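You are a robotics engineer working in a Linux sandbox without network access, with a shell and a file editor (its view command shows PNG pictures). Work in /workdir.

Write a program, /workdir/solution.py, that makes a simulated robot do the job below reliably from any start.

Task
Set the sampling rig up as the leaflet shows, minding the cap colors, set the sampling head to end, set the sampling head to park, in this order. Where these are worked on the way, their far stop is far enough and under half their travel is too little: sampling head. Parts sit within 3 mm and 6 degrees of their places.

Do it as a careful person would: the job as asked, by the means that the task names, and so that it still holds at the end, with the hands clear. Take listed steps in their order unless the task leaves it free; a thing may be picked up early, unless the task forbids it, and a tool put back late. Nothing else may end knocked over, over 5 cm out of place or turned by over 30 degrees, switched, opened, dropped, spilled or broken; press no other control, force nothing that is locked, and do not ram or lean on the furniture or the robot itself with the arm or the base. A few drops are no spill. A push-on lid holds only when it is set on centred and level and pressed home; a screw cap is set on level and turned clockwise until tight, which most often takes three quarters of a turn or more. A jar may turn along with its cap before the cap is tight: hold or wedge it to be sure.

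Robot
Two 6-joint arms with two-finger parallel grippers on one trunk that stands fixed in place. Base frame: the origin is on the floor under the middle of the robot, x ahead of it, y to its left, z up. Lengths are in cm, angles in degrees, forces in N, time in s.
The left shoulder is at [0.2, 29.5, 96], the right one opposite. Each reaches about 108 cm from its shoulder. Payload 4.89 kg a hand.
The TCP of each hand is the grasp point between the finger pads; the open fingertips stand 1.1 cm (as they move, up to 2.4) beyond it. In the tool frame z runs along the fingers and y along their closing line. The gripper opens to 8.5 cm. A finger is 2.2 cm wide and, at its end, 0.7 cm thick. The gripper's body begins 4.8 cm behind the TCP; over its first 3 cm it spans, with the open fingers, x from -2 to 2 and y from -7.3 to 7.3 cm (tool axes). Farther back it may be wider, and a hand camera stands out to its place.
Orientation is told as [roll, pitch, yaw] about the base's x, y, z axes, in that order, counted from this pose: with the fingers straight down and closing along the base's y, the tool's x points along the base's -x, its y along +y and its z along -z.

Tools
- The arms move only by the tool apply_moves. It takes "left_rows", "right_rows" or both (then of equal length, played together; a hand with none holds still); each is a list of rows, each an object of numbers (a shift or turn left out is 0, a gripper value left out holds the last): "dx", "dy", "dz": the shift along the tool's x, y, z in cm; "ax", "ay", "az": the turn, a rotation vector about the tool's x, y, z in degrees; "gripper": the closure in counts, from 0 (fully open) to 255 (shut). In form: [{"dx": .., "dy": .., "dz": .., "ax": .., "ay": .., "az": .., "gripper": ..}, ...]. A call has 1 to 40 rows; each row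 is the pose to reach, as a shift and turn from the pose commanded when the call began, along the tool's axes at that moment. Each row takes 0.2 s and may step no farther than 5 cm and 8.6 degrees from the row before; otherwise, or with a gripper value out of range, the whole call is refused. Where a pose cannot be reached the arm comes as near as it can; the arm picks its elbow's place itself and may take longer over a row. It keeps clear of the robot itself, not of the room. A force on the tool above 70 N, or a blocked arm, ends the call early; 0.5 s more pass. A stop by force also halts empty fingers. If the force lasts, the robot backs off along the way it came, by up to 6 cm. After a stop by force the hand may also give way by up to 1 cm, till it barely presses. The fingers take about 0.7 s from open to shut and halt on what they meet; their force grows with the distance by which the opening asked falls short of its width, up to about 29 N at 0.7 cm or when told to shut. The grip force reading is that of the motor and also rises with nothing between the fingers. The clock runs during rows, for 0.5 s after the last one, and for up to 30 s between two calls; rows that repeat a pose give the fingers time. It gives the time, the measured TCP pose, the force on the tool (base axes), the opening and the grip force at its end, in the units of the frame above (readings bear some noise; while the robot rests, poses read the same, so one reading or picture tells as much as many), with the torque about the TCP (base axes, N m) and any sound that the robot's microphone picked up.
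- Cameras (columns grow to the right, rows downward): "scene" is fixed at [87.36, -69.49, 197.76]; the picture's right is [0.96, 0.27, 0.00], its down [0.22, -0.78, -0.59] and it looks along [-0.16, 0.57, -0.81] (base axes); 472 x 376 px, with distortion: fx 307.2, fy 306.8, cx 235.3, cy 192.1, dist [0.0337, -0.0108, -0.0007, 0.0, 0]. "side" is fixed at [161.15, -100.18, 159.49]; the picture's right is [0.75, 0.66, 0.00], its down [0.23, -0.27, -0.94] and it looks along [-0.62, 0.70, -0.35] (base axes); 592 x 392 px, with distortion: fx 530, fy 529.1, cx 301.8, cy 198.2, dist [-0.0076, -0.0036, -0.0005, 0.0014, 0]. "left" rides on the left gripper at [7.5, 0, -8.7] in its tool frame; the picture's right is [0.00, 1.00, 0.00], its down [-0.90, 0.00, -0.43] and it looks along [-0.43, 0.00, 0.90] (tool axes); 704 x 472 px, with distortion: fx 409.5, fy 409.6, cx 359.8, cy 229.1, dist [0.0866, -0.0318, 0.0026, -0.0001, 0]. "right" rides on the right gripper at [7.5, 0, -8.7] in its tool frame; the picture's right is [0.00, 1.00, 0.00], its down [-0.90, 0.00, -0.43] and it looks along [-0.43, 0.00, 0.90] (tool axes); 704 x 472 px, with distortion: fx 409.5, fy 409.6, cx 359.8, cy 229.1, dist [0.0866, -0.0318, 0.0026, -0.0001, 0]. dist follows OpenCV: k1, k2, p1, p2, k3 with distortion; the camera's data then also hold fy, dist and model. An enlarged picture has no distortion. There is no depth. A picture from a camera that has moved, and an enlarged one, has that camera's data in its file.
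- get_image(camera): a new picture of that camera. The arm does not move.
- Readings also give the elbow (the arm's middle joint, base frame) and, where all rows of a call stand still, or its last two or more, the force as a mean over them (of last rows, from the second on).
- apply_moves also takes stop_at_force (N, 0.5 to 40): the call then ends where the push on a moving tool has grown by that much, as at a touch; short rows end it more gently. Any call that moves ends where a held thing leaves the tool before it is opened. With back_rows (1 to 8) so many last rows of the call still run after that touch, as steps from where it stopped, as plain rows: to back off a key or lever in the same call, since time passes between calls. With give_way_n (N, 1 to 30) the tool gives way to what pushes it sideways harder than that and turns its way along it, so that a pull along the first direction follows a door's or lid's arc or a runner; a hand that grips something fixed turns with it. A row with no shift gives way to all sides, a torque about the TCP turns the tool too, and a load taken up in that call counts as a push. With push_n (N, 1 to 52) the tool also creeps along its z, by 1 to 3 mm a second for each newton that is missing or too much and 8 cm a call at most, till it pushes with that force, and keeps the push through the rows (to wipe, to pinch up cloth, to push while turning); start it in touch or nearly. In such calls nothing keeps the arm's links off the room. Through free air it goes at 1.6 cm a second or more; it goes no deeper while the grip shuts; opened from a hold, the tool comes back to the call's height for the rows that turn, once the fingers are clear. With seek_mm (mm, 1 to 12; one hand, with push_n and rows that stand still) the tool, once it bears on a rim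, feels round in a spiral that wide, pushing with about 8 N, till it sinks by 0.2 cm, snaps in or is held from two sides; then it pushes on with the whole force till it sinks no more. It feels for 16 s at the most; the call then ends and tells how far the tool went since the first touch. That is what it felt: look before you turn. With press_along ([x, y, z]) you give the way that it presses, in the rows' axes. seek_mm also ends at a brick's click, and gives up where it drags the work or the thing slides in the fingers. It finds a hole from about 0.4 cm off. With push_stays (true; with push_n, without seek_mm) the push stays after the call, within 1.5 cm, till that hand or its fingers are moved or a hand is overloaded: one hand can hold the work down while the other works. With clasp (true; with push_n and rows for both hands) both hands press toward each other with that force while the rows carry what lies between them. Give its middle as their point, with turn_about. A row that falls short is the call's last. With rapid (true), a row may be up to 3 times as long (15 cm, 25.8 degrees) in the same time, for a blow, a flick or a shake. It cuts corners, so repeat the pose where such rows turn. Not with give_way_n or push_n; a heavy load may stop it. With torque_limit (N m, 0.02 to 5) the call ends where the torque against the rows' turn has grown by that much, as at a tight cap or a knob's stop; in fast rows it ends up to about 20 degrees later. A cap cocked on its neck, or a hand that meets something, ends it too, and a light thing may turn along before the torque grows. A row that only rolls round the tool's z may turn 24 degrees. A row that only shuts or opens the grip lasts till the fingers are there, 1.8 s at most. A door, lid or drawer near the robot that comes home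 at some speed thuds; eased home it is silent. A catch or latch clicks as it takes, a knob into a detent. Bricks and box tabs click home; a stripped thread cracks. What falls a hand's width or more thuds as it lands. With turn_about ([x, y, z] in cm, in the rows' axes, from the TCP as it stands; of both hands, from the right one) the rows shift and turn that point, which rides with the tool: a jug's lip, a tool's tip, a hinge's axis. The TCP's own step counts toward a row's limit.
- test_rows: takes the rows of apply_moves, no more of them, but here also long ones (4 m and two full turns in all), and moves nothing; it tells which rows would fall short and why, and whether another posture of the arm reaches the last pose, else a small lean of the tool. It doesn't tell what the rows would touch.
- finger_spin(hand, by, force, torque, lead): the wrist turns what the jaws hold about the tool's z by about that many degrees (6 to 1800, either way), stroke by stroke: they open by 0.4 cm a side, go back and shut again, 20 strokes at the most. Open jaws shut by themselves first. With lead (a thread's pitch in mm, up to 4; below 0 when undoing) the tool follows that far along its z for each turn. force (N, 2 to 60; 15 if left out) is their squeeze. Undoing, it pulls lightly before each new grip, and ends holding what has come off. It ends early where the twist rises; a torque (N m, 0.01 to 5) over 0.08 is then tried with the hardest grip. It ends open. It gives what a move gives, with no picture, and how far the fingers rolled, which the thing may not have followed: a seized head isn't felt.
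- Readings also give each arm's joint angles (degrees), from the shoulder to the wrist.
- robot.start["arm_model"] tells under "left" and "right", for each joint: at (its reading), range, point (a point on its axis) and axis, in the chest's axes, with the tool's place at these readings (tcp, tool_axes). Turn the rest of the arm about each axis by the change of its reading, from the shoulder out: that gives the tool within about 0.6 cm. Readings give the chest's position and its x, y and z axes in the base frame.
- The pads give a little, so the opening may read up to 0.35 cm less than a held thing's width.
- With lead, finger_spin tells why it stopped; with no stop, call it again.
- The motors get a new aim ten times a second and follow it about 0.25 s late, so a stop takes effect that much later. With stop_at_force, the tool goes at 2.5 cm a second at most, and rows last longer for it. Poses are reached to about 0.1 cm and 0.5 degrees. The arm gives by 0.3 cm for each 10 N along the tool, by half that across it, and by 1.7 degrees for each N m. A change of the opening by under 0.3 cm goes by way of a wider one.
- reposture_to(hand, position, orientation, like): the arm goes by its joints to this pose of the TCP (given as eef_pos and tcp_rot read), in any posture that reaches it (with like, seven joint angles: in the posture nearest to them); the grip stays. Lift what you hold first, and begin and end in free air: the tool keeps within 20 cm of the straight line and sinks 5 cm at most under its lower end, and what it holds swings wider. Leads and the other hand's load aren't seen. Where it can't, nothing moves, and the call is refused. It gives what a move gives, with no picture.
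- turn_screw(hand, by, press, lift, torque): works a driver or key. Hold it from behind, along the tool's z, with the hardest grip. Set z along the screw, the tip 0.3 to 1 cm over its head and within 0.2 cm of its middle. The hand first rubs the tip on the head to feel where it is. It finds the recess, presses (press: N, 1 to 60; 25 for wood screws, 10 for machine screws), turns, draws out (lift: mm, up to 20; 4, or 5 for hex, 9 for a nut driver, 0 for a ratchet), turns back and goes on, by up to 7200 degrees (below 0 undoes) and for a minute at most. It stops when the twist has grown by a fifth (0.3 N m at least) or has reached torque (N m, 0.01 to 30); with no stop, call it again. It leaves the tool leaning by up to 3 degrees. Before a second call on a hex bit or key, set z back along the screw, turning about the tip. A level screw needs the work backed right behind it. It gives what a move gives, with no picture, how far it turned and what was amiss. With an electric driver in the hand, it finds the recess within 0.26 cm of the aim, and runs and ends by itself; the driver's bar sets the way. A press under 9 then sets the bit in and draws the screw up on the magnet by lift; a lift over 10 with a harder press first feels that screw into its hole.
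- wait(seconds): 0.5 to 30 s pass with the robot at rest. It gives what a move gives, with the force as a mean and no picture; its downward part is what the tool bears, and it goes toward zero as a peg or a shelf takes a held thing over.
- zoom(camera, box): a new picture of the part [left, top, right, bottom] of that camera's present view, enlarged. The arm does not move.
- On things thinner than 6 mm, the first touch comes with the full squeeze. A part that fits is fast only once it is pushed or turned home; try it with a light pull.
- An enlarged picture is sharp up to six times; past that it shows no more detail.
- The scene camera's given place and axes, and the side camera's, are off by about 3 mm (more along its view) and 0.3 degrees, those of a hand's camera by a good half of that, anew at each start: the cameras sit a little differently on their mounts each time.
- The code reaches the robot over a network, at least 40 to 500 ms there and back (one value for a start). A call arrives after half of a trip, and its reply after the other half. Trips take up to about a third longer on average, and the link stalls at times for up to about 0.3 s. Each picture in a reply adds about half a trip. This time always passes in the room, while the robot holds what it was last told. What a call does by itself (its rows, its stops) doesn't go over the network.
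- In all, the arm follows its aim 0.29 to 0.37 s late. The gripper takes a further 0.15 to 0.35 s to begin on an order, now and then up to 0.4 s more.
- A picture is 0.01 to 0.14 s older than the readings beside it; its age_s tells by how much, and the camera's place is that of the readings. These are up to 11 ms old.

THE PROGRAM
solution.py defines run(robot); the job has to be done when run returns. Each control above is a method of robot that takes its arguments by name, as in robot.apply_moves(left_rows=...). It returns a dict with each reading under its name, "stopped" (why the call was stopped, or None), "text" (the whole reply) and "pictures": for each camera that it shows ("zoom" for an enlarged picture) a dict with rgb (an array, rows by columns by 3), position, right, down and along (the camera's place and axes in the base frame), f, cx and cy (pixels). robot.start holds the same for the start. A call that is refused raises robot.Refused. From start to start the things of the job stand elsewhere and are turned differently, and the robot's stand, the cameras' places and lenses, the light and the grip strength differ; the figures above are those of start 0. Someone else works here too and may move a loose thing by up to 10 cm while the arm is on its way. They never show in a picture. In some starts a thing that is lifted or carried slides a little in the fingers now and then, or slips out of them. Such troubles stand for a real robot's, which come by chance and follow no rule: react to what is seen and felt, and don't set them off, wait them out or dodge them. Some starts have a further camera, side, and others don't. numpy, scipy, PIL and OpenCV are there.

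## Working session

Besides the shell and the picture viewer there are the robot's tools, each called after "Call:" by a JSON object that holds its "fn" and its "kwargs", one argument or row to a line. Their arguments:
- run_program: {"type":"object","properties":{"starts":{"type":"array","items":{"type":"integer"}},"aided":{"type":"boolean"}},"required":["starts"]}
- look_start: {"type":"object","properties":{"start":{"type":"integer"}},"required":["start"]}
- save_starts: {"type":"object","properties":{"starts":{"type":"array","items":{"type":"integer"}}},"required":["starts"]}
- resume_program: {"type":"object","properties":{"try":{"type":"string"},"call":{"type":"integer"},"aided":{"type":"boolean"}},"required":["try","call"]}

Start 0 reads:
t: 0.0
left_eef_pos: [36.54, 13.08, 133.89]
left_tcp_rot: [0.0, 0.0, 0.0]
left_wrist_force: [-0.7, -0.6, -0.2]
left_wrist_torque: [0.0, 0.01, 0.0]
left_finger_gap: 8.52
left_grasp_force: 0.0
left_joint angles: [24.9, -5.4, 0.0, 65.1, 59.7, 90.0, 24.8]
left_elbow: [1.9, 42.92, 138.31]
right_eef_pos: [33.28, -19.96, 133.86]
right_tcp_rot: [0.0, 0.0, 0.0]
right_wrist_force: [0.5, 0.3, -0.1]
right_wrist_torque: [0.02, -0.01, 0.01]
right_finger_gap: 8.53
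right_grasp_force: 0.1
right_joint angles: [16.5, -14.6, 0.0, 72.3, 57.7, 90.0, 16.5]
right_elbow: [-4.6, -44.05, 136.98]
chest position: [0.01, 0.02, 96.02]
chest axes: [[1.0, -0.0002, 0.0], [0.0002, 1.0, 0.0], [0.0, 0.0, 1.0]]
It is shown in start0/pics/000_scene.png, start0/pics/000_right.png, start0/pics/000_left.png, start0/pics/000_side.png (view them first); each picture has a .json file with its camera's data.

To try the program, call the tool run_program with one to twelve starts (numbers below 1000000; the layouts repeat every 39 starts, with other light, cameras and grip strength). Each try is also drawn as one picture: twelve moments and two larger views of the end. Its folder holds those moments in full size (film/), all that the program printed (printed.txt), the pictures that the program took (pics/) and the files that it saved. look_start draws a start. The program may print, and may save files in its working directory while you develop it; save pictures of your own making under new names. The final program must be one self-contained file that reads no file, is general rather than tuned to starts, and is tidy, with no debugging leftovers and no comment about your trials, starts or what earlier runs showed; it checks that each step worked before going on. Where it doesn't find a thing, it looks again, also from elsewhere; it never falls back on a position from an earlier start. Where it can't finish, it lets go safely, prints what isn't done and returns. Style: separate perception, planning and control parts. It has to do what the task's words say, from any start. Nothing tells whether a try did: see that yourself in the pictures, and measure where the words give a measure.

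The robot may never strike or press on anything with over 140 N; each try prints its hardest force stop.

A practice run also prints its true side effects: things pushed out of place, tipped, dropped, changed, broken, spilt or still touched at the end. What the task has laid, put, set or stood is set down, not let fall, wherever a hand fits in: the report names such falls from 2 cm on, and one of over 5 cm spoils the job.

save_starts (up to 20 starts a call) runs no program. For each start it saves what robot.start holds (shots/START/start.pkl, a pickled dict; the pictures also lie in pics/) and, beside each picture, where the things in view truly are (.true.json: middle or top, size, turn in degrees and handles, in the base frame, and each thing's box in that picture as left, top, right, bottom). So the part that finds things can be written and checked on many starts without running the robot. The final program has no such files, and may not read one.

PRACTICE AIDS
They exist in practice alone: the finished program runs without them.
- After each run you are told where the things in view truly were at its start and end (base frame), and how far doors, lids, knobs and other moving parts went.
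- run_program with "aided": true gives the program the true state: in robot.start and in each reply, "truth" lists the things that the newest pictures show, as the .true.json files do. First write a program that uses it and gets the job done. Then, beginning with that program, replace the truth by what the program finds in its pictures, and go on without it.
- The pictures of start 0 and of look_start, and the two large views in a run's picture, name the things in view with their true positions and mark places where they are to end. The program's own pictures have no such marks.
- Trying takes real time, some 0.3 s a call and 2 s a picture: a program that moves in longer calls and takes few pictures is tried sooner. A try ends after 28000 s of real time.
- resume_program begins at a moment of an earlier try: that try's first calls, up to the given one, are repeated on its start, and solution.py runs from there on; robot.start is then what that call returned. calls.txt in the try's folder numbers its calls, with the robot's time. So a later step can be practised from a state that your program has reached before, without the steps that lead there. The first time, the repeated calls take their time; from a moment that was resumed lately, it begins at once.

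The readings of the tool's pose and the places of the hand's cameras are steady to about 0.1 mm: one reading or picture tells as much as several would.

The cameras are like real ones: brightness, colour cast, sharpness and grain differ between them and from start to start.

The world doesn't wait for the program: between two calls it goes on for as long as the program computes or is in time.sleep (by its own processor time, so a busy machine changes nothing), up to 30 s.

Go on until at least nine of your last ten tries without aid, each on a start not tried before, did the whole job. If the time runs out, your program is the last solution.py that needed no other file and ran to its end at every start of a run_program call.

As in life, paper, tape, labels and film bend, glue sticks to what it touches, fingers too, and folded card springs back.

```bash
cd /workdir; ls -laR . | head -50; nproc; free -g; python3 -c "import cv2, scipy, numpy; print(cv2.__version__, scipy.__version__, numpy.__version__)"; pip list 2>/dev/null
```

```text
.:
total 16
drwxr-xr-x  4 agent agent 4096 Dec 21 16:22 .
drwxr-xr-x 22 root  root  4096 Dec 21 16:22 ..
drwxr-xr-x  2 agent agent 4096 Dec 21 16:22 pics
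drwxr-xr-x  3 agent agent 4096 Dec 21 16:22 start0

./pics:
total 8
drwxr-xr-x 2 agent agent 4096 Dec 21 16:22 .
drwxr-xr-x 4 agent agent 4096 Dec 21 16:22 ..

./start0:
total 12
drwxr-xr-x 3 agent agent 4096 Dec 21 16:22 .
drwxr-xr-x 4 agent agent 4096 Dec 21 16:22 ..
drwxr-xr-x 2 agent agent 4096 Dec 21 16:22 pics

./start0/pics:
total 1424
drwxr-xr-x 2 agent agent   4096 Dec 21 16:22 .
drwxr-xr-x 3 agent agent   4096 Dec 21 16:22 ..
-rw-r--r-- 1 agent agent    272 Jan  1  1970 000_left.json
-rw-r--r-- 1 agent agent 390361 Jan  1  1970 000_left.png
-rw-r--r-- 1 agent agent    272 Jan  1  1970 000_right.json
-rw-r--r-- 1 agent agent 371856 Jan  1  1970 000_right.png
-rw-r--r-- 1 agent agent    272 Jan  1  1970 000_scene.json
-rw-r--r-- 1 agent agent 314348 Jan  1  1970 000_scene.png
-rw-r--r-- 1 agent agent    277 Jan  1  1970 000_side.json
-rw-r--r-- 1 agent agent 351249 Jan  1  1970 000_side.png
2
               total        used        free      shared  buff/cache   available
Mem:               3           0           3           0           0           3
Swap:              0           0           0
4.12.0 1.16.1 2.3.5
```

View /workdir/start0/pics/000_scene.png

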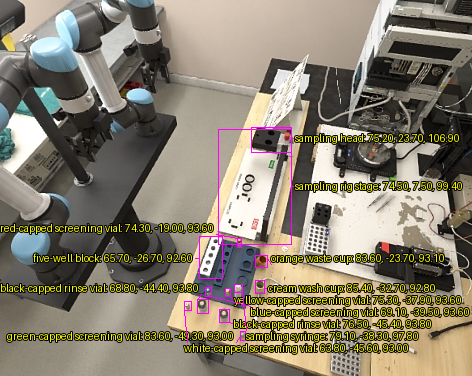

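View /workdir/start0/pics/000_right.png

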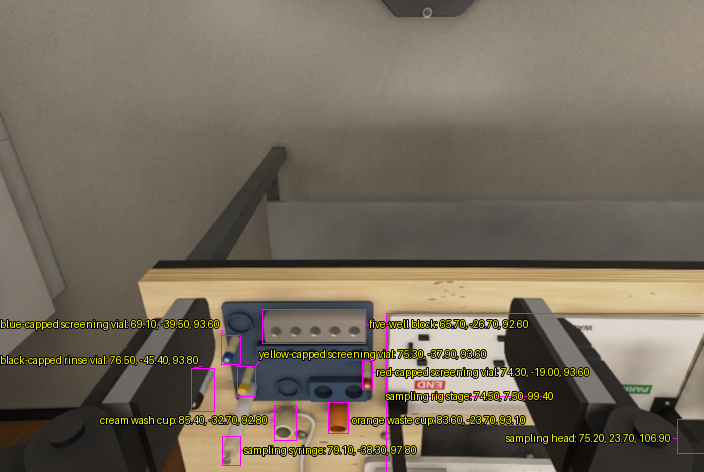

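View /workdir/start0/pics/000_left.png

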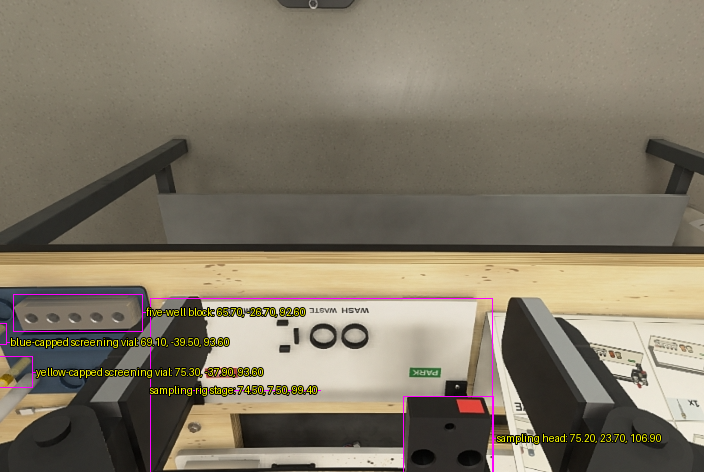

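View /workdir/start0/pics/000_side.png

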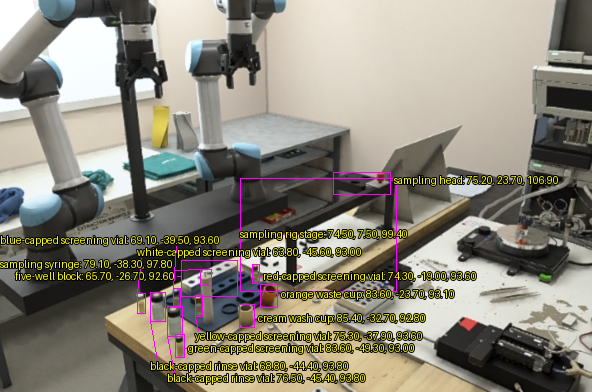

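Call:
{"fn": "save_starts", "kwargs": {
  "starts": [0,1,2,3,4,5,6,7,8,9,10,11,12,13,14,15,16,17,18,19]
}}

```text
shots/0: start.pkl, pics/000_scene.true.json, pics/000_right.true.json, pics/000_left.true.json, pics/000_side.true.json
shots/1: start.pkl, pics/000_scene.true.json, pics/000_right.true.json, pics/000_left.true.json, pics/000_side.true.json
shots/2: start.pkl, pics/000_scene.true.json, pics/000_right.true.json, pics/000_left.true.json, pics/000_side.true.json
shots/3: start.pkl, pics/000_scene.true.json, pics/000_right.true.json, pics/000_left.true.json, pics/000_side.true.json
shots/4: start.pkl, pics/000_scene.true.json, pics/000_right.true.json, pics/000_left.true.json, pics/000_side.true.json
shots/5: start.pkl, pics/000_scene.true.json, pics/000_right.true.json, pics/000_left.true.json, pics/000_side.true.json
shots/6: start.pkl, pics/000_scene.true.json, pics/000_right.true.json, pics/000_left.true.json, pics/000_side.true.json
shots/7: start.pkl, pics/000_scene.true.json, pics/000_right.true.json, pics/000_left.true.json, pics/000_side.true.json
shots/8: start.pkl, pics/000_scene.true.json, pics/000_right.true.json, pics/000_left.true.json, pics/000_side.true.json
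shots/9: start.pkl, pics/000_scene.true.json, pics/000_right.true.json, pics/000_left.true.json, pics/000_side.true.json
shots/10: start.pkl, pics/000_scene.true.json, pics/000_right.true.json, pics/000_left.true.json, pics/000_side.true.json
shots/11: start.pkl, pics/000_scene.true.json, pics/000_right.true.json, pics/000_left.true.json, pics/000_side.true.json
shots/12: start.pkl, pics/000_scene.true.json, pics/000_right.true.json, pics/000_left.true.json, pics/000_side.true.json
shots/13: start.pkl, pics/000_scene.true.json, pics/000_right.true.json, pics/000_left.true.json, pics/000_side.true.json
shots/14: start.pkl, pics/000_scene.true.json, pics/000_right.true.json, pics/000_left.true.json, pics/000_side.true.json
shots/15: start.pkl, pics/000_scene.true.json, pics/000_right.true.json, pics/000_left.true.json, pics/000_side.true.json
shots/16: start.pkl, pics/000_scene.true.json, pics/000_right.true.json, pics/000_left.true.json, pics/000_side.true.json
shots/17: start.pkl, pics/000_scene.true.json, pics/000_right.true.json, pics/000_left.true.json, pics/000_side.true.json
shots/18: start.pkl, pics/000_scene.true.json, pics/000_right.true.json, pics/000_left.true.json, pics/000_side.true.json
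shots/19: start.pkl, pics/000_scene.true.json, pics/000_right.true.json, pics/000_left.true.json, pics/000_side.true.json
```

```bash
cd /workdir; cat start0/pics/*.json; ls shots/0 shots/0/pics; cat shots/0/pics/*scene.true.json
```

```text
{"position": [29.09, 13.02, 142.64], "right": [0.0005, 1.0, -0.0002], "down": [0.903, -0.0004, 0.4297], "along": [0.4297, -0.0004, -0.903], "f": 409.5, "cx": 359.8, "cy": 229.1, "fy": 409.6, "dist": [0.0866, -0.0318, 0.0026, -0.0001, 0], "model": "radial", "age_s": 0.016}{"position": [25.73, -19.89, 142.6], "right": [0.0003, 1.0, -0.0001], "down": [0.903, -0.0002, 0.4296], "along": [0.4296, -0.0002, -0.903], "f": 409.5, "cx": 359.8, "cy": 229.1, "fy": 409.6, "dist": [0.0866, -0.0318, 0.0026, -0.0001, 0], "model": "radial", "age_s": 0.027}{"position": [87.36, -69.49, 197.76], "right": [0.9632, 0.2686, 0.0], "down": [0.2172, -0.7786, -0.5888], "along": [-0.1582, 0.5671, -0.8083], "f": 307.2, "cx": 235.3, "cy": 192.1, "fy": 306.8, "dist": [0.0337, -0.0108, -0.0007, 0.0, 0], "model": "radial", "age_s": 0.014}{"position": [161.15, -100.18, 159.49], "right": [0.7496, 0.6619, 0.0], "down": [0.2347, -0.2658, -0.935], "along": [-0.6189, 0.7009, -0.3546], "f": 530.0, "cx": 301.8, "cy": 198.2, "fy": 529.1, "dist": [-0.0076, -0.0036, -0.0005, 0.0014, 0], "model": "radial", "age_s": 0.014}shots/0:
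pics
start.pkl

shots/0/pics:
000_left.json
000_left.png
000_left.true.json
000_right.json
000_right.png
000_right.true.json
000_scene.json
000_scene.png
000_scene.true.json
000_side.json
000_side.png
000_side.true.json
{"time_s": 0.0, "things": [{"name": "sampling rig stage", "centre": [74.5, 7.5, 99.4], "size": [46.0, 20.0, 17.5], "yaw": -90.0, "tilt": 0, "foot_top_z": [90.7, 108.2], "box": [218, 129, 291, 244]}, {"name": "five-well block", "centre": [65.7, -26.7, 92.6], "size": [15.0, 4.0, 2.6], "yaw": -90.0, "tilt": 0, "foot_top_z": [91.3, 93.9], "box": [199, 236, 222, 278]}, {"name": "green-capped screening vial", "centre": [83.6, -49.3, 93.0], "size": [1.5, 1.5, 4.7], "yaw": -48.0, "tilt": 0, "foot_top_z": [90.7, 95.4], "box": [240, 331, 245, 340]}, {"name": "white-capped screening vial", "centre": [63.8, -45.6, 93.0], "size": [1.5, 1.5, 4.7], "yaw": -13.0, "tilt": 0, "foot_top_z": [90.7, 95.4], "box": [184, 301, 191, 310]}, {"name": "yellow-capped screening vial", "centre": [75.3, -37.9, 93.6], "size": [1.5, 1.5, 4.7], "yaw": -7.0, "tilt": 0, "foot_top_z": [91.3, 96.0], "box": [225, 288, 230, 296]}, {"name": "red-capped screening vial", "centre": [74.3, -19.0, 93.6], "size": [1.5, 1.5, 4.7], "yaw": 90.0, "tilt": 0, "foot_top_z": [91.3, 96.0], "box": [237, 238, 241, 247]}, {"name": "blue-capped screening vial", "centre": [69.1, -39.5, 93.6], "size": [1.5, 1.5, 4.7], "yaw": -23.0, "tilt": 0, "foot_top_z": [91.3, 96.0], "box": [205, 287, 211, 296]}, {"name": "black-capped rinse vial", "centre": [68.8, -44.4, 93.8], "size": [2.8, 2.8, 6.2], "yaw": 79.0, "tilt": 0, "foot_top_z": [90.7, 96.9], "box": [197, 299, 208, 313]}, {"name": "black-capped rinse vial", "centre": [76.5, -45.4, 93.8], "size": [2.8, 2.8, 6.2], "yaw": 158.0, "tilt": 0, "foot_top_z": [90.7, 96.9], "box":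 [219, 309, 229, 322]}, {"name": "cream wash cup", "centre": [85.4, -32.7, 92.8], "size": [3.2, 3.2, 4.2], "yaw": -136.0, "tilt": 0, "foot_top_z": [90.7, 94.9], "box": [255, 280, 264, 293]}, {"name": "orange waste cup", "centre": [83.6, -23.7, 93.1], "size": [3.2, 3.2, 4.2], "yaw": 39.0, "tilt": 18, "foot_top_z": [90.5, 95.8], "box": [255, 255, 267, 267]}, {"name": "sampling syringe", "centre": [79.1, -38.3, 97.8], "size": [2.2, 2.2, 12.7], "yaw": -90.0, "tilt": 0, "foot_top_z": [91.5, 104.2], "box": [234, 284, 242, 292]}, {"name": "sampling head", "centre": [75.2, 23.7, 106.9], "handles": [[82.5, 23.7, 110.8]], "moves": "slides", "axis": [0.0, -1.0, 0.0], "now": 0.0, "shut_open": [0.0, 32.4], "box": [251, 127, 291, 152]}]}
```

Call:
{"fn": "save_starts", "kwargs": {
  "starts": [20,21,22,23,24,25,26,27,28,29,30,31,32,33,34,35,36,37,38]
}}

```text
shots/20: start.pkl, pics/000_scene.true.json, pics/000_right.true.json, pics/000_left.true.json, pics/000_side.true.json
shots/21: start.pkl, pics/000_scene.true.json, pics/000_right.true.json, pics/000_left.true.json, pics/000_side.true.json
shots/22: start.pkl, pics/000_scene.true.json, pics/000_right.true.json, pics/000_left.true.json, pics/000_side.true.json
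shots/23: start.pkl, pics/000_scene.true.json, pics/000_right.true.json, pics/000_left.true.json, pics/000_side.true.json
shots/24: start.pkl, pics/000_scene.true.json, pics/000_right.true.json, pics/000_left.true.json, pics/000_side.true.json
shots/25: start.pkl, pics/000_scene.true.json, pics/000_right.true.json, pics/000_left.true.json, pics/000_side.true.json
shots/26: start.pkl, pics/000_scene.true.json, pics/000_right.true.json, pics/000_left.true.json, pics/000_side.true.json
shots/27: start.pkl, pics/000_scene.true.json, pics/000_right.true.json, pics/000_left.true.json, pics/000_side.true.json
shots/28: start.pkl, pics/000_scene.true.json, pics/000_right.true.json, pics/000_left.true.json, pics/000_side.true.json
shots/29: start.pkl, pics/000_scene.true.json, pics/000_right.true.json, pics/000_left.true.json, pics/000_side.true.json
shots/30: start.pkl, pics/000_scene.true.json, pics/000_right.true.json, pics/000_left.true.json, pics/000_side.true.json
shots/31: start.pkl, pics/000_scene.true.json, pics/000_right.true.json, pics/000_left.true.json, pics/000_side.true.json
shots/32: start.pkl, pics/000_scene.true.json, pics/000_right.true.json, pics/000_left.true.json, pics/000_side.true.json
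shots/33: start.pkl, pics/000_scene.true.json, pics/000_right.true.json, pics/000_left.true.json, pics/000_side.true.json
shots/34: start.pkl, pics/000_scene.true.json, pics/000_right.true.json, pics/000_left.true.json, pics/000_side.true.json
shots/35: start.pkl, pics/000_scene.true.json, pics/000_right.true.json, pics/000_left.true.json, pics/000_side.true.json
shots/36: start.pkl, pics/000_scene.true.json, pics/000_right.true.json, pics/000_left.true.json, pics/000_side.true.json
shots/37: start.pkl, pics/000_scene.true.json, pics/000_right.true.json, pics/000_left.true.json, pics/000_side.true.json
shots/38: start.pkl, pics/000_scene.true.json, pics/000_right.true.json, pics/000_left.true.json, pics/000_side.true.json
```

```bash
cd /workdir; python3 -c "
import pickle,json
s=pickle.load(open('shots/0/start.pkl','rb'))
for k,v in s.items():
    if k=='pictures':
        for c,p in v.items(): print(c,{a:(b if a!='rgb' else b.shape) for a,b in p.items()})
    else: print(k,repr(v))
"
python3 -c "
import json,glob
for i in range(20):
    d={}
    for c in ['scene','side','left','right']:
        try: t=json.load(open(f'/workdir/shots/{i}/pics/000_{c}.true.json'))
        except: continue
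        for x in t['things']: d[(x['name'],tuple(x['centre']))]=x
    print('---',i)
    if i<6:
      for k,x in sorted(d.items()): print({a:b for a,b in x.items() if a!='box'})
"
```

```text
stopped None
text 't: 0.0\nleft_eef_pos: [36.54, 13.08, 133.89]\nleft_tcp_rot: [0.0, 0.0, 0.0]\nleft_wrist_force: [-0.7, -0.6, -0.2]\nleft_wrist_torque: [0.0, 0.01, 0.0]\nleft_finger_gap: 8.52\nleft_grasp_force: 0.0\nleft_joint angles: [24.9, -5.4, 0.0, 65.1, 59.7, 90.0, 24.8]\nleft_elbow: [1.9, 42.92, 138.31]\nright_eef_pos: [33.28, -19.96, 133.86]\nright_tcp_rot: [0.0, 0.0, 0.0]\nright_wrist_force: [0.5, 0.3, -0.1]\nright_wrist_torque: [0.02, -0.01, 0.01]\nright_finger_gap: 8.53\nright_grasp_force: 0.1\nright_joint angles: [16.5, -14.6, 0.0, 72.3, 57.7, 90.0, 16.5]\nright_elbow: [-4.6, -44.05, 136.98]\nchest position: [0.01, 0.02, 96.02]\nchest axes: [[1.0, -0.0002, 0.0], [0.0002, 1.0, 0.0], [0.0, 0.0, 1.0]]'
t 0.0
left_eef_pos [36.54, 13.08, 133.89]
left_tcp_rot [0.0, 0.0, 0.0]
left_wrist_force [-0.7, -0.6, -0.2]
left_wrist_torque [0.0, 0.01, 0.0]
left_finger_gap 8.52
left_grasp_force 0.0
left_joint angles [24.9, -5.4, 0.0, 65.1, 59.7, 90.0, 24.8]
left_elbow [1.9, 42.92, 138.31]
right_eef_pos [33.28, -19.96, 133.86]
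right_tcp_rot [0.0, 0.0, 0.0]
right_wrist_force [0.5, 0.3, -0.1]
right_wrist_torque [0.02, -0.01, 0.01]
right_finger_gap 8.53
right_grasp_force 0.1
right_joint angles [16.5, -14.6, 0.0, 72.3, 57.7, 90.0, 16.5]
right_elbow [-4.6, -44.05, 136.98]
chest position [0.01, 0.02, 96.02]
chest axes [[1.0, -0.0002, 0.0], [0.0002, 1.0, 0.0], [0.0, 0.0, 1.0]]
scene {'position': array([ 87.36, -69.49, 197.76]), 'right': array([0.9632, 0.2686, 0.    ]), 'down': array([ 0.2172, -0.7786, -0.5888]), 'along': array([-0.1582,  0.5671, -0.8083]), 'f': 307.2, 'cx': 235.3, 'cy': 192.1, 'fy': 306.8, 'dist': array([ 0.0337, -0.0108, -0.0007,  0.    ,  0.    ]), 'model': 'radial', 'age_s': 0.014, 'rgb': (376, 472, 3)}
right {'position': array([ 25.73, -19.89, 142.6 ]), 'right': array([ 3.e-04,  1.e+00, -1.e-04]), 'down': array([ 9.030e-01, -2.000e-04,  4.296e-01]), 'along': array([ 4.296e-01, -2.000e-04, -9.030e-01]), 'f': 409.5, 'cx': 359.8, 'cy': 229.1, 'fy': 409.6, 'dist': array([ 0.0866, -0.0318,  0.0026, -0.0001,  0.    ]), 'model': 'radial', 'age_s': 0.027, 'rgb': (472, 704, 3)}
left {'position': array([ 29.09,  13.02, 142.64]), 'right': array([ 5.e-04,  1.e+00, -2.e-04]), 'down': array([ 9.030e-01, -4.000e-04,  4.297e-01]), 'along': array([ 4.297e-01, -4.000e-04, -9.030e-01]), 'f': 409.5, 'cx': 359.8, 'cy': 229.1, 'fy': 409.6, 'dist': array([ 0.0866, -0.0318,  0.0026, -0.0001,  0.    ]), 'model': 'radial', 'age_s': 0.016, 'rgb': (472, 704, 3)}
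side {'position': array([ 161.15, -100.18,  159.49]), 'right': array([0.7496, 0.6619, 0.    ]), 'down': array([ 0.2347, -0.2658, -0.935 ]), 'along': array([-0.6189,  0.7009, -0.3546]), 'f': 530.0, 'cx': 301.8, 'cy': 198.2, 'fy': 529.1, 'dist': array([-0.0076, -0.0036, -0.0005,  0.0014,  0.    ]), 'model': 'radial', 'age_s': 0.014, 'rgb': (392, 592, 3)}
arm_model {'left': {'at': [24.86, -5.37, 0.0, 65.07, 59.69, 90.0, 24.85], 'range': [[-170.0, 170.0], [-95.0, 112.0], [0.0, 0.0], [2.0, 164.0], [-66.0, 273.0], [-170.0, 170.0], [-175.0, 175.0]], 'point': [[6.0, 42.0, 0.0], [0.2, 29.48, 0.0], [0.2, 29.48, 0.0], [2.09, 43.04, 42.31], [32.8, 28.81, 62.09], [27.46, 17.29, 62.09], [36.54, 13.08, 52.09]], 'axis': [[0.0, 0.0, -1.0], [0.4204, 0.9074, 0.0], [0.0, 0.0, 0.0], [0.4204, 0.9074, 0.0], [-0.4204, -0.9074, 0.0], [0.9074, -0.4204, 0.0], [0.0, 0.0, 1.0]], 'slides': [False, False, False, False, False, False, False], 'tcp': [36.54, 13.08, 37.89], 'tool_axes': [[-1.0, 0.0002, 0.0], [0.0002, 1.0, 0.0], [0.0, 0.0, -1.0]]}, 'right': {'at': [16.5, -14.6, 0.0, 72.31, 57.71, 90.0, 16.52], 'range': [[-170.0, 170.0], [-95.0, 112.0], [0.0, 0.0], [2.0, 164.0], [-66.0, 273.0], [-170.0, 170.0], [-175.0, 175.0]], 'point': [[6.0, -42.0, 0.0], [2.08, -28.77, 0.0], [2.08, -28.77, 0.0], [-4.47, -44.37, 41.13], [27.3, -34.96, 62.07], [23.69, -22.78, 62.07], [33.28, -19.94, 52.07]], 'axis': [[0.0, 0.0, 1.0], [-0.2841, 0.9588, 0.0], [0.0, 0.0, 0.0], [-0.2841, 0.9588, 0.0], [0.2841, -0.9588, 0.0], [-0.9588, -0.2841, 0.0], [0.0, 0.0, -1.0]], 'slides': [False, False, False, False, False, False, False], 'tcp': [33.28, -19.94, 37.87], 'tool_axes': [[-1.0, 0.0002, 0.0], [0.0002, 1.0, 0.0], [0.0, 0.0, -1.0]]}}
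--- 0
{'name': 'black-capped rinse vial', 'centre': [68.8, -44.4, 93.8], 'size': [2.8, 2.8, 6.2], 'yaw': 79.0, 'tilt': 0, 'foot_top_z': [90.7, 96.9]}
{'name': 'black-capped rinse vial', 'centre': [76.5, -45.4, 93.8], 'size': [2.8, 2.8, 6.2], 'yaw': 158.0, 'tilt': 0, 'foot_top_z': [90.7, 96.9]}
{'name': 'blue-capped screening vial', 'centre': [69.1, -39.5, 93.6], 'size': [1.5, 1.5, 4.7], 'yaw': -23.0, 'tilt': 0, 'foot_top_z': [91.3, 96.0]}
{'name': 'cream wash cup', 'centre': [85.4, -32.7, 92.8], 'size': [3.2, 3.2, 4.2], 'yaw': -136.0, 'tilt': 0, 'foot_top_z': [90.7, 94.9]}
{'name': 'five-well block', 'centre': [65.7, -26.7, 92.6], 'size': [15.0, 4.0, 2.6], 'yaw': -90.0, 'tilt': 0, 'foot_top_z': [91.3, 93.9]}
{'name': 'green-capped screening vial', 'centre': [83.6, -49.3, 93.0], 'size': [1.5, 1.5, 4.7], 'yaw': -48.0, 'tilt': 0, 'foot_top_z': [90.7, 95.4]}
{'name': 'orange waste cup', 'centre': [83.6, -23.7, 93.1], 'size': [3.2, 3.2, 4.2], 'yaw': 39.0, 'tilt': 18, 'foot_top_z': [90.5, 95.8]}
{'name': 'red-capped screening vial', 'centre': [74.3, -19.0, 93.6], 'size': [1.5, 1.5, 4.7], 'yaw': 90.0, 'tilt': 0, 'foot_top_z': [91.3, 96.0]}
{'name': 'sampling head', 'centre': [75.2, 23.7, 106.9], 'handles': [[82.5, 23.7, 110.8]], 'moves': 'slides', 'axis': [0.0, -1.0, 0.0], 'now': 0.0, 'shut_open': [0.0, 32.4]}
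{'name': 'sampling rig stage', 'centre': [74.5, 7.5, 99.4], 'size': [46.0, 20.0, 17.5], 'yaw': -90.0, 'tilt': 0, 'foot_top_z': [90.7, 108.2]}
{'name': 'sampling syringe', 'centre': [79.1, -38.3, 97.8], 'size': [2.2, 2.2, 12.7], 'yaw': -90.0, 'tilt': 0, 'foot_top_z': [91.5, 104.2]}
{'name': 'white-capped screening vial', 'centre': [63.8, -45.6, 93.0], 'size': [1.5, 1.5, 4.7], 'yaw': -13.0, 'tilt': 0, 'foot_top_z': [90.7, 95.4]}
{'name': 'yellow-capped screening vial', 'centre': [75.3, -37.9, 93.6], 'size': [1.5, 1.5, 4.7], 'yaw': -7.0, 'tilt': 0, 'foot_top_z': [91.3, 96.0]}
--- 1
{'name': 'black-capped rinse vial', 'centre': [60.9, -35.8, 93.8], 'size': [2.8, 2.8, 6.2], 'yaw': -177.0, 'tilt': 0, 'foot_top_z': [90.7, 96.9]}
{'name': 'black-capped rinse vial', 'centre': [75.7, -15.7, 92.1], 'size': [2.8, 2.8, 6.2], 'yaw': 91.0, 'tilt': 90, 'foot_top_z': [90.2, 94.0]}
{'name': 'blue-capped screening vial', 'centre': [51.5, 6.0, 93.0], 'size': [1.5, 1.5, 4.7], 'yaw': 125.0, 'tilt': 0, 'foot_top_z': [90.7, 95.4]}
{'name': 'cream wash cup', 'centre': [52.6, -38.8, 92.8], 'size': [3.2, 3.2, 4.2], 'yaw': -174.0, 'tilt': 0, 'foot_top_z': [90.7, 94.9]}
{'name': 'five-well block', 'centre': [54.0, -15.6, 92.6], 'size': [15.0, 4.0, 2.6], 'yaw': -68.0, 'tilt': 0, 'foot_top_z': [91.3, 93.9]}
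{'name': 'green-capped screening vial', 'centre': [66.1, -9.1, 93.6], 'size': [1.5, 1.5, 4.7], 'yaw': 74.0, 'tilt': 0, 'foot_top_z': [91.3, 96.0]}
{'name': 'orange waste cup', 'centre': [72.7, -37.2, 92.8], 'size': [3.2, 3.2, 4.2], 'yaw': 103.0, 'tilt': 0, 'foot_top_z': [90.7, 94.9]}
{'name': 'red-capped screening vial', 'centre': [74.8, -25.6, 93.0], 'size': [1.5, 1.5, 4.7], 'yaw': -19.0, 'tilt': 0, 'foot_top_z': [90.7, 95.4]}
{'name': 'sampling head', 'centre': [65.2, 33.7, 106.9], 'handles': [[72.5, 33.7, 110.8]], 'moves': 'slides', 'axis': [0.0, -1.0, 0.0], 'now': 0.0, 'shut_open': [0.0, 32.4]}
{'name': 'sampling rig stage', 'centre': [64.5, 17.5, 99.4], 'size': [46.0, 20.0, 17.5], 'yaw': -90.0, 'tilt': 0, 'foot_top_z': [90.7, 108.2]}
{'name': 'sampling syringe', 'centre': [69.1, -28.3, 97.8], 'size': [2.2, 2.2, 12.7], 'yaw': -90.0, 'tilt': 0, 'foot_top_z': [91.5, 104.2]}
{'name': 'white-capped screening vial', 'centre': [56.6, -34.0, 93.0], 'size': [1.5, 1.5, 4.7], 'yaw': -180.0, 'tilt': 0, 'foot_top_z': [90.7, 95.4]}
{'name': 'yellow-capped screening vial', 'centre': [65.1, -16.1, 93.6], 'size': [1.5, 1.5, 4.7], 'yaw': 149.0, 'tilt': 0, 'foot_top_z': [91.3, 96.0]}
--- 2
{'name': 'black-capped rinse vial', 'centre': [60.8, -38.8, 94.4], 'size': [2.8, 2.8, 6.2], 'yaw': 108.0, 'tilt': 0, 'foot_top_z': [91.3, 97.5]}
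{'name': 'black-capped rinse vial', 'centre': [70.7, -32.1, 92.1], 'size': [2.8, 2.8, 6.2], 'yaw': -77.0, 'tilt': 90, 'foot_top_z': [90.2, 94.0]}
{'name': 'blue-capped screening vial', 'centre': [65.5, -51.3, 93.0], 'size': [1.5, 1.5, 4.7], 'yaw': 50.0, 'tilt': 0, 'foot_top_z': [90.7, 95.4]}
{'name': 'cream wash cup', 'centre': [55.1, -45.6, 93.4], 'size': [3.2, 3.2, 4.2], 'yaw': 115.0, 'tilt': 0, 'foot_top_z': [91.3, 95.5]}
{'name': 'five-well block', 'centre': [50.7, -31.7, 92.6], 'size': [15.0, 4.0, 2.6], 'yaw': -90.0, 'tilt': 0, 'foot_top_z': [91.3, 93.9]}
{'name': 'green-capped screening vial', 'centre': [61.2, -50.1, 93.0], 'size': [1.5, 1.5, 4.7], 'yaw': 173.0, 'tilt': 0, 'foot_top_z': [90.7, 95.4]}
{'name': 'orange waste cup', 'centre': [65.8, -47.7, 92.3], 'size': [3.2, 3.2, 4.2], 'yaw': -86.0, 'tilt': 91, 'foot_top_z': [90.0, 94.6]}
{'name': 'red-capped screening vial', 'centre': [58.3, -26.8, 93.6], 'size': [1.5, 1.5, 4.7], 'yaw': 25.0, 'tilt': 0, 'foot_top_z': [91.3, 96.0]}
{'name': 'sampling head', 'centre': [60.2, 18.7, 106.9], 'handles': [[67.5, 18.7, 110.8]], 'moves': 'slides', 'axis': [0.0, -1.0, 0.0], 'now': 0.0, 'shut_open': [0.0, 32.4]}
{'name': 'sampling rig stage', 'centre': [59.5, 2.5, 99.4], 'size': [46.0, 20.0, 17.5], 'yaw': -90.0, 'tilt': 0, 'foot_top_z': [90.7, 108.2]}
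{'name': 'sampling syringe', 'centre': [64.1, -43.3, 97.8], 'size': [2.2, 2.2, 12.7], 'yaw': -90.0, 'tilt': 0, 'foot_top_z': [91.5, 104.2]}
{'name': 'white-capped screening vial', 'centre': [59.5, -53.5, 93.0], 'size': [1.5, 1.5, 4.7], 'yaw': 79.0, 'tilt': 0, 'foot_top_z': [90.7, 95.4]}
{'name': 'yellow-capped screening vial', 'centre': [70.7, -41.2, 93.0], 'size': [1.5, 1.5, 4.7], 'yaw': -84.0, 'tilt': 0, 'foot_top_z': [90.7, 95.4]}
--- 3
{'name': 'black-capped rinse vial', 'centre': [66.0, -48.6, 93.8], 'size': [2.8, 2.8, 6.2], 'yaw': -1.0, 'tilt': 0, 'foot_top_z': [90.7, 96.9]}
{'name': 'black-capped rinse vial', 'centre': [71.0, -39.2, 94.4], 'size': [2.8, 2.8, 6.2], 'yaw': -23.0, 'tilt': 0, 'foot_top_z': [91.3, 97.5]}
{'name': 'blue-capped screening vial', 'centre': [74.8, -28.7, 93.6], 'size': [1.5, 1.5, 4.7], 'yaw': -69.0, 'tilt': 0, 'foot_top_z': [91.3, 96.0]}
{'name': 'cream wash cup', 'centre': [84.5, -22.8, 92.8], 'size': [3.2, 3.2, 4.2], 'yaw': 33.0, 'tilt': 0, 'foot_top_z': [90.7, 94.9]}
{'name': 'five-well block', 'centre': [65.7, -26.7, 92.6], 'size': [15.0, 4.0, 2.6], 'yaw': -90.0, 'tilt': 0, 'foot_top_z': [91.3, 93.9]}
{'name': 'green-capped screening vial', 'centre': [84.7, -18.2, 93.0], 'size': [1.5, 1.5, 4.7], 'yaw': 65.0, 'tilt': 0, 'foot_top_z': [90.7, 95.4]}
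{'name': 'orange waste cup', 'centre': [84.7, -35.8, 92.8], 'size': [3.2, 3.2, 4.2], 'yaw': 113.0, 'tilt': 0, 'foot_top_z': [90.7, 94.9]}
{'name': 'red-capped screening vial', 'centre': [84.4, -30.0, 93.0], 'size': [1.5, 1.5, 4.7], 'yaw': 137.0, 'tilt': 0, 'foot_top_z': [90.7, 95.4]}
{'name': 'sampling head', 'centre': [75.2, 23.7, 106.9], 'handles': [[82.5, 23.7, 110.8]], 'moves': 'slides', 'axis': [0.0, -1.0, 0.0], 'now': 0.0, 'shut_open': [0.0, 32.4]}
{'name': 'sampling rig stage', 'centre': [74.5, 7.5, 99.4], 'size': [46.0, 20.0, 17.5], 'yaw': -90.0, 'tilt': 0, 'foot_top_z': [90.7, 108.2]}
{'name': 'sampling syringe', 'centre': [79.1, -38.3, 97.8], 'size': [2.2, 2.2, 12.7], 'yaw': -90.0, 'tilt': 0, 'foot_top_z': [91.5, 104.2]}
{'name': 'white-capped screening vial', 'centre': [72.4, -44.6, 93.0], 'size': [1.5, 1.5, 4.7], 'yaw': 92.0, 'tilt': 0, 'foot_top_z': [90.7, 95.4]}
{'name': 'yellow-capped screening vial', 'centre': [74.7, -34.0, 93.6], 'size': [1.5, 1.5, 4.7], 'yaw': 12.0, 'tilt': 0, 'foot_top_z': [91.3, 96.0]}
--- 4
{'name': 'black-capped rinse vial', 'centre': [72.8, 49.3, 92.1], 'size': [2.8, 2.8, 6.2], 'yaw': -42.0, 'tilt': 90, 'foot_top_z': [90.5, 93.7]}
{'name': 'black-capped rinse vial', 'centre': [79.3, 41.5, 93.8], 'size': [2.8, 2.8, 6.2], 'yaw': -55.0, 'tilt': 0, 'foot_top_z': [90.7, 96.9]}
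{'name': 'blue-capped screening vial', 'centre': [39.7, 46.9, 93.0], 'size': [1.5, 1.5, 4.7], 'yaw': -86.0, 'tilt': 0, 'foot_top_z': [90.7, 95.4]}
{'name': 'cream wash cup', 'centre': [72.6, 32.5, 93.4], 'size': [3.2, 3.2, 4.2], 'yaw': 134.0, 'tilt': 0, 'foot_top_z': [91.3, 95.5]}
{'name': 'five-well block', 'centre': [61.8, 31.1, 92.6], 'size': [15.0, 4.0, 2.6], 'yaw': -45.0, 'tilt': 0, 'foot_top_z': [91.3, 93.9]}
{'name': 'green-capped screening vial', 'centre': [79.7, 25.1, 91.4], 'size': [1.5, 1.5, 4.7], 'yaw': -130.0, 'tilt': 90, 'foot_top_z': [90.6, 92.3]}
{'name': 'orange waste cup', 'centre': [84.5, 27.5, 92.8], 'size': [3.2, 3.2, 4.2], 'yaw': -40.0, 'tilt': 0, 'foot_top_z': [90.7, 94.9]}
{'name': 'red-capped screening vial', 'centre': [75.1, 18.2, 93.0], 'size': [1.5, 1.5, 4.7], 'yaw': 74.0, 'tilt': 0, 'foot_top_z': [90.7, 95.4]}
{'name': 'sampling head', 'centre': [32.8, 73.5, 106.9], 'handles': [[38.0, 78.6, 110.8]], 'moves': 'slides', 'axis': [0.71, -0.71, 0.0], 'now': 0.0, 'shut_open': [0.0, 32.4]}
{'name': 'sampling rig stage', 'centre': [43.8, 61.5, 99.4], 'size': [46.0, 20.0, 17.5], 'yaw': -45.0, 'tilt': 0, 'foot_top_z': [90.7, 108.2]}
{'name': 'sampling syringe', 'centre': [79.5, 32.4, 97.8], 'size': [2.2, 2.2, 12.7], 'yaw': -45.0, 'tilt': 0, 'foot_top_z': [91.5, 104.2]}
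{'name': 'white-capped screening vial', 'centre': [78.6, 16.0, 93.0], 'size': [1.5, 1.5, 4.7], 'yaw': 130.0, 'tilt': 0, 'foot_top_z': [90.7, 95.4]}
{'name': 'yellow-capped screening vial', 'centre': [73.5, 26.2, 93.6], 'size': [1.5, 1.5, 4.7], 'yaw': 72.0, 'tilt': 0, 'foot_top_z': [91.3, 96.0]}
--- 5
{'name': 'black-capped rinse vial', 'centre': [62.9, -37.4, 93.8], 'size': [2.8, 2.8, 6.2], 'yaw': -47.0, 'tilt': 0, 'foot_top_z': [90.7, 96.9]}
{'name': 'black-capped rinse vial', 'centre': [69.9, -29.4, 94.4], 'size': [2.8, 2.8, 6.2], 'yaw': -2.0, 'tilt': 0, 'foot_top_z': [91.3, 97.5]}
{'name': 'blue-capped screening vial', 'centre': [63.4, -26.9, 93.6], 'size': [1.5, 1.5, 4.7], 'yaw': 73.0, 'tilt': 0, 'foot_top_z': [91.3, 96.0]}
{'name': 'cream wash cup', 'centre': [80.4, -16.7, 92.8], 'size': [3.2, 3.2, 4.2], 'yaw': 112.0, 'tilt': 0, 'foot_top_z': [90.7, 94.9]}
{'name': 'five-well block', 'centre': [60.7, -16.7, 92.6], 'size': [15.0, 4.0, 2.6], 'yaw': -90.0, 'tilt': 0, 'foot_top_z': [91.3, 93.9]}
{'name': 'green-capped screening vial', 'centre': [78.5, -36.4, 93.0], 'size': [1.5, 1.5, 4.7], 'yaw': -34.0, 'tilt': 0, 'foot_top_z': [90.7, 95.4]}
{'name': 'orange waste cup', 'centre': [73.8, -36.7, 92.8], 'size': [3.2, 3.2, 4.2], 'yaw': 26.0, 'tilt': 0, 'foot_top_z': [90.7, 94.9]}
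{'name': 'red-capped screening vial', 'centre': [67.3, -37.7, 93.0], 'size': [1.5, 1.5, 4.7], 'yaw': 94.0, 'tilt': 0, 'foot_top_z': [90.7, 95.4]}
{'name': 'sampling head', 'centre': [70.2, 33.7, 106.9], 'handles': [[77.5, 33.7, 110.8]], 'moves': 'slides', 'axis': [0.0, -1.0, 0.0], 'now': 0.0, 'shut_open': [0.0, 32.4]}
{'name': 'sampling rig stage', 'centre': [69.5, 17.5, 99.4], 'size': [46.0, 20.0, 17.5], 'yaw': -90.0, 'tilt': 0, 'foot_top_z': [90.7, 108.2]}
{'name': 'sampling syringe', 'centre': [74.1, -28.3, 97.8], 'size': [2.2, 2.2, 12.7], 'yaw': -90.0, 'tilt': 0, 'foot_top_z': [91.5, 104.2]}
{'name': 'white-capped screening vial', 'centre': [69.0, -19.5, 93.6], 'size': [1.5, 1.5, 4.7], 'yaw': -166.0, 'tilt': 0, 'foot_top_z': [91.3, 96.0]}
{'name': 'yellow-capped screening vial', 'centre': [77.4, -9.3, 93.6], 'size': [1.5, 1.5, 4.7], 'yaw': -171.0, 'tilt': 0, 'foot_top_z': [91.3, 96.0]}
--- 6
--- 7
--- 8
--- 9
--- 10
--- 11
--- 12
--- 13
--- 14
--- 15
--- 16
--- 17
--- 18
--- 19
```

```bash
cd /workdir; mkdir -p dev v; cat > dev/ov.py <<'E'
import json,glob,pickle,numpy as np,cv2
def truth(i):
    d={}
    for c in ['scene','side','left','right']:
        try: t=json.load(open(f'/workdir/shots/{i}/pics/000_{c}.true.json'))
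        except: continue
        for x in t['things']: d[(x['name'],tuple(x['centre']))]=x
    return list(d.values())
if __name__=='__main__':
  for i in range(39):
    T=truth(i); s=pickle.load(open(f'shots/{i}/start.pkl','rb'))
    st=[x for x in T if 'stage' in x['name']][0]
    print(i,list(s['pictures']),st['centre'],st['yaw'],len(T),s['left_eef_pos'],s['right_eef_pos'],s['chest position'],[ (x['name'][:9],x['tilt']) for x in T if x.get('tilt',0)>0], [x['now'] for x in T if 'now' in x])
E
python3 dev/ov.py
python3 - <<'E'
import pickle,numpy as np,cv2
for k in range(0,39,12):
    ims=[]
    for i in range(k,k+12):
        if i>=39: ims.append(np.zeros((376,472,3),np.uint8)); continue
        s=pickle.load(open(f'/workdir/shots/{i}/start.pkl','rb'))
        im=cv2.resize(s['pictures']['scene']['rgb'][:,:,::-1],(472,376)).copy()
        cv2.putText(im,str(i),(5,25),0,1,(0,255,255),2)
        ims.append(im)
    cv2.imwrite(f'/workdir/v/ov{k}.png',np.vstack([np.hstack(ims[j:j+4]) for j in (0,4,8)]))
E
```

```text
0 ['scene', 'right', 'left', 'side'] [74.5, 7.5, 99.4] -90.0 13 [36.54, 13.08, 133.89] [33.28, -19.96, 133.86] [0.01, 0.02, 96.02] [('orange wa', 18)] [0.0]
1 ['scene', 'right', 'left', 'side'] [64.5, 17.5, 99.4] -90.0 13 [34.67, 17.41, 133.89] [36.0, -14.53, 133.85] [0.0, -0.0, 96.01] [('black-cap', 90)] [0.0]
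2 ['scene', 'right', 'left', 'side'] [59.5, 2.5, 99.4] -90.0 13 [38.56, 4.4, 133.88] [32.11, -21.79, 136.96] [-0.01, -0.0, 96.01] [('black-cap', 90), ('orange wa', 91)] [0.0]
3 ['scene', 'right', 'left', 'side'] [74.5, 7.5, 99.4] -90.0 13 [36.64, 12.8, 133.89] [34.89, -16.96, 133.87] [0.0, -0.0, 96.0] [] [0.0]
4 ['scene', 'right', 'left', 'side'] [43.8, 61.5, 99.4] -45.0 13 [31.02, 35.87, 133.89] [38.39, 5.63, 133.87] [0.01, -0.0, 96.0] [('green-cap', 90), ('black-cap', 90)] [0.0]
5 ['scene', 'right', 'left', 'side'] [69.5, 17.5, 99.4] -90.0 13 [33.74, 19.12, 133.88] [36.86, -12.08, 138.79] [-0.01, -0.0, 96.0] [] [0.0]
6 ['scene', 'right', 'left', 'side'] [74.5, 17.5, 99.4] -90.0 13 [36.63, 12.78, 133.88] [35.92, -14.68, 138.66] [0.02, 0.01, 96.01] [('orange wa', 8)] [0.0]
7 ['scene', 'right', 'left', 'side'] [73.0, 12.7, 99.4] -90.0 13 [35.63, 15.34, 133.97] [36.23, -13.9, 138.19] [0.01, 0.01, 96.01] [('red-cappe', 90), ('blue-capp', 63)] [0.0]
8 ['scene', 'right', 'left', 'side'] [69.5, 2.5, 99.4] -90.0 13 [37.58, 9.7, 136.02] [34.85, -17.09, 133.87] [-0.0, 0.0, 96.02] [('blue-capp', 90), ('orange wa', 14)] [0.0]
9 ['scene', 'right', 'left', 'side'] [69.5, 17.5, 99.4] -90.0 13 [36.82, 12.36, 136.35] [34.53, -17.73, 133.87] [-0.02, 0.01, 95.98] [] [0.0]
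10 ['scene', 'right', 'left', 'side'] [69.5, 12.5, 99.4] -90.0 13 [36.41, 13.47, 133.88] [34.99, -16.73, 133.88] [-0.01, 0.01, 96.0] [('five-well', 3), ('orange wa', 14)] [0.0]
11 ['scene', 'right', 'left', 'side'] [74.5, 12.5, 99.4] -90.0 13 [36.95, 11.86, 133.9] [33.99, -18.72, 138.33] [0.0, 0.01, 96.01] [('orange wa', 17)] [0.0]
12 ['scene', 'right', 'left', 'side'] [69.5, 17.5, 99.4] -90.0 13 [36.23, 13.86, 133.86] [36.74, -12.45, 135.92] [-0.0, 0.0, 96.0] [] [0.0]
13 ['scene', 'right', 'left', 'side'] [64.5, 22.5, 99.4] -90.0 13 [34.05, 18.65, 136.14] [36.75, -12.47, 139.23] [0.01, 0.01, 96.0] [('orange wa', 10)] [0.0]
14 ['scene', 'right', 'left', 'side'] [71.0, 2.7, 99.4] 93.0 13 [38.7, 2.98, 134.0] [32.08, -21.82, 138.02] [0.01, 0.0, 96.0] [] [0.0]
15 ['scene', 'right', 'left', 'side'] [74.5, 2.5, 99.4] -90.0 13 [38.07, 7.51, 136.33] [32.43, -21.3, 133.88] [-0.01, 0.01, 95.98] [] [0.0]
16 ['scene', 'right', 'left', 'side'] [64.5, 17.5, 99.4] -90.0 13 [35.79, 14.99, 133.89] [36.9, -11.98, 133.89] [0.0, 0.0, 95.99] [] [0.0]
17 ['scene', 'right', 'left', 'side'] [59.5, 22.5, 99.4] -90.0 13 [34.17, 18.41, 133.88] [37.61, -9.55, 133.86] [-0.02, -0.01, 96.01] [('blue-capp', 90)] [0.0]
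18 ['scene', 'right', 'left', 'side'] [54.5, 17.5, 99.4] -90.0 13 [33.43, 19.69, 133.88] [38.36, -5.69, 133.85] [-0.02, -0.03, 96.0] [('cream was', 14)] [0.0]
19 ['scene', 'right', 'left', 'side'] [50.9, 54.5, 99.4] -45.0 13 [26.47, 39.31, 133.88] [38.77, 1.32, 133.89] [-0.01, -0.02, 95.99] [('orange wa', 14)] [0.0]
20 ['scene', 'right', 'left', 'side'] [69.5, 12.5, 99.4] -90.0 13 [36.27, 13.81, 135.94] [35.31, -16.11, 133.9] [0.01, 0.02, 96.02] [('white-cap', 92)] [0.0]
21 ['scene', 'right', 'left', 'side'] [64.5, 7.5, 99.4] -90.0 13 [37.04, 11.53, 133.89] [33.38, -19.74, 133.88] [-0.03, -0.0, 95.99] [('five-well', 12), ('white-cap', 90), ('orange wa', 14)] [0.0]
22 ['scene', 'right', 'left', 'side'] [54.5, 17.5, 99.4] -90.0 13 [33.79, 19.07, 133.89] [36.67, -12.67, 133.88] [-0.01, 0.0, 96.02] [('white-cap', 90)] [0.0]
23 ['scene', 'right', 'left', 'side'] [69.5, 22.5, 99.4] -90.0 13 [32.54, 21.14, 139.8] [38.17, -6.9, 138.28] [-0.01, -0.0, 95.99] [('orange wa', 15)] [0.0]
24 ['scene', 'right', 'left', 'side'] [74.5, 2.5, 99.4] -90.0 13 [36.99, 11.74, 137.46] [32.46, -21.25, 133.89] [0.01, -0.0, 95.98] [('black-cap', 90), ('cream was', 14)] [0.0]
25 ['scene', 'right', 'left', 'side'] [69.5, 2.5, 99.4] -90.0 13 [37.1, 11.45, 133.89] [33.32, -19.87, 133.88] [0.0, -0.01, 96.0] [('five-well', 15), ('white-cap', 90)] [0.0]
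26 ['scene', 'right', 'left', 'side'] [69.5, 17.5, 99.4] -90.0 13 [34.61, 17.55, 133.88] [36.83, -12.14, 133.88] [-0.01, 0.0, 96.01] [('yellow-ca', 60), ('red-cappe', 50), ('blue-capp', 90), ('black-cap', 90)] [-0.0]
27 ['scene', 'right', 'left', 'side'] [74.5, 7.5, 99.4] -90.0 13 [35.46, 15.79, 133.88] [33.69, -19.28, 133.85] [0.01, 0.01, 96.01] [('green-cap', 90)] [0.0]
28 ['scene', 'right', 'left', 'side'] [69.5, 7.5, 99.4] -90.0 13 [37.87, 8.34, 133.87] [33.32, -19.87, 133.88] [0.02, 0.0, 96.01] [('green-cap', 62)] [0.0]
29 ['scene', 'right', 'left', 'side'] [74.5, 2.5, 99.4] -90.0 13 [38.34, 5.95, 137.46] [33.04, -20.3, 133.89] [-0.01, 0.0, 96.0] [] [0.0]
30 ['scene', 'right', 'left', 'side'] [64.5, 2.5, 99.4] -90.0 13 [37.65, 9.41, 137.15] [32.22, -21.63, 133.88] [-0.01, -0.01, 96.0] [('five-well', 9)] [0.0]
31 ['scene', 'right', 'left', 'side'] [79.5, 17.5, 99.4] -90.0 13 [35.52, 15.65, 137.22] [34.93, -16.89, 139.63] [0.01, 0.01, 95.99] [('five-well', 12)] [0.0]
32 ['scene', 'right', 'left', 'side'] [59.5, 17.5, 99.4] -90.0 13 [34.72, 17.35, 133.88] [35.23, -16.24, 138.35] [-0.01, 0.0, 96.0] [] [0.0]
33 ['scene', 'right', 'left', 'side'] [69.5, 22.5, 99.4] -90.0 13 [32.78, 20.77, 136.92] [37.47, -9.98, 133.88] [-0.02, 0.01, 95.99] [('black-cap', 90)] [0.0]
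34 ['scene', 'right', 'left', 'side'] [64.5, 12.5, 99.4] -90.0 13 [37.51, 9.99, 138.39] [33.63, -19.36, 133.88] [-0.01, -0.0, 95.99] [('black-cap', 90), ('orange wa', 91)] [0.0]
35 ['scene', 'right', 'left', 'side'] [69.5, 17.5, 99.4] -90.0 13 [34.88, 17.03, 137.43] [35.9, -14.71, 138.22] [0.0, -0.01, 96.0] [('cream was', 18)] [0.0]
36 ['scene', 'right', 'left', 'side'] [69.5, 12.5, 99.4] -90.0 13 [34.73, 17.38, 133.89] [35.36, -16.05, 133.91] [-0.02, -0.02, 96.0] [('green-cap', 19), ('black-cap', 90)] [0.0]
37 ['scene', 'right', 'left', 'side'] [69.5, 12.5, 99.4] -90.0 13 [34.53, 17.7, 133.9] [34.55, -17.64, 133.86] [-0.01, 0.01, 95.99] [('black-cap', 90)] [0.0]
38 ['scene', 'right', 'left', 'side'] [74.5, 2.5, 99.4] -90.0 13 [38.51, 4.8, 136.55] [33.91, -18.88, 138.15] [-0.01, -0.0, 95.99] [] [0.0]
```

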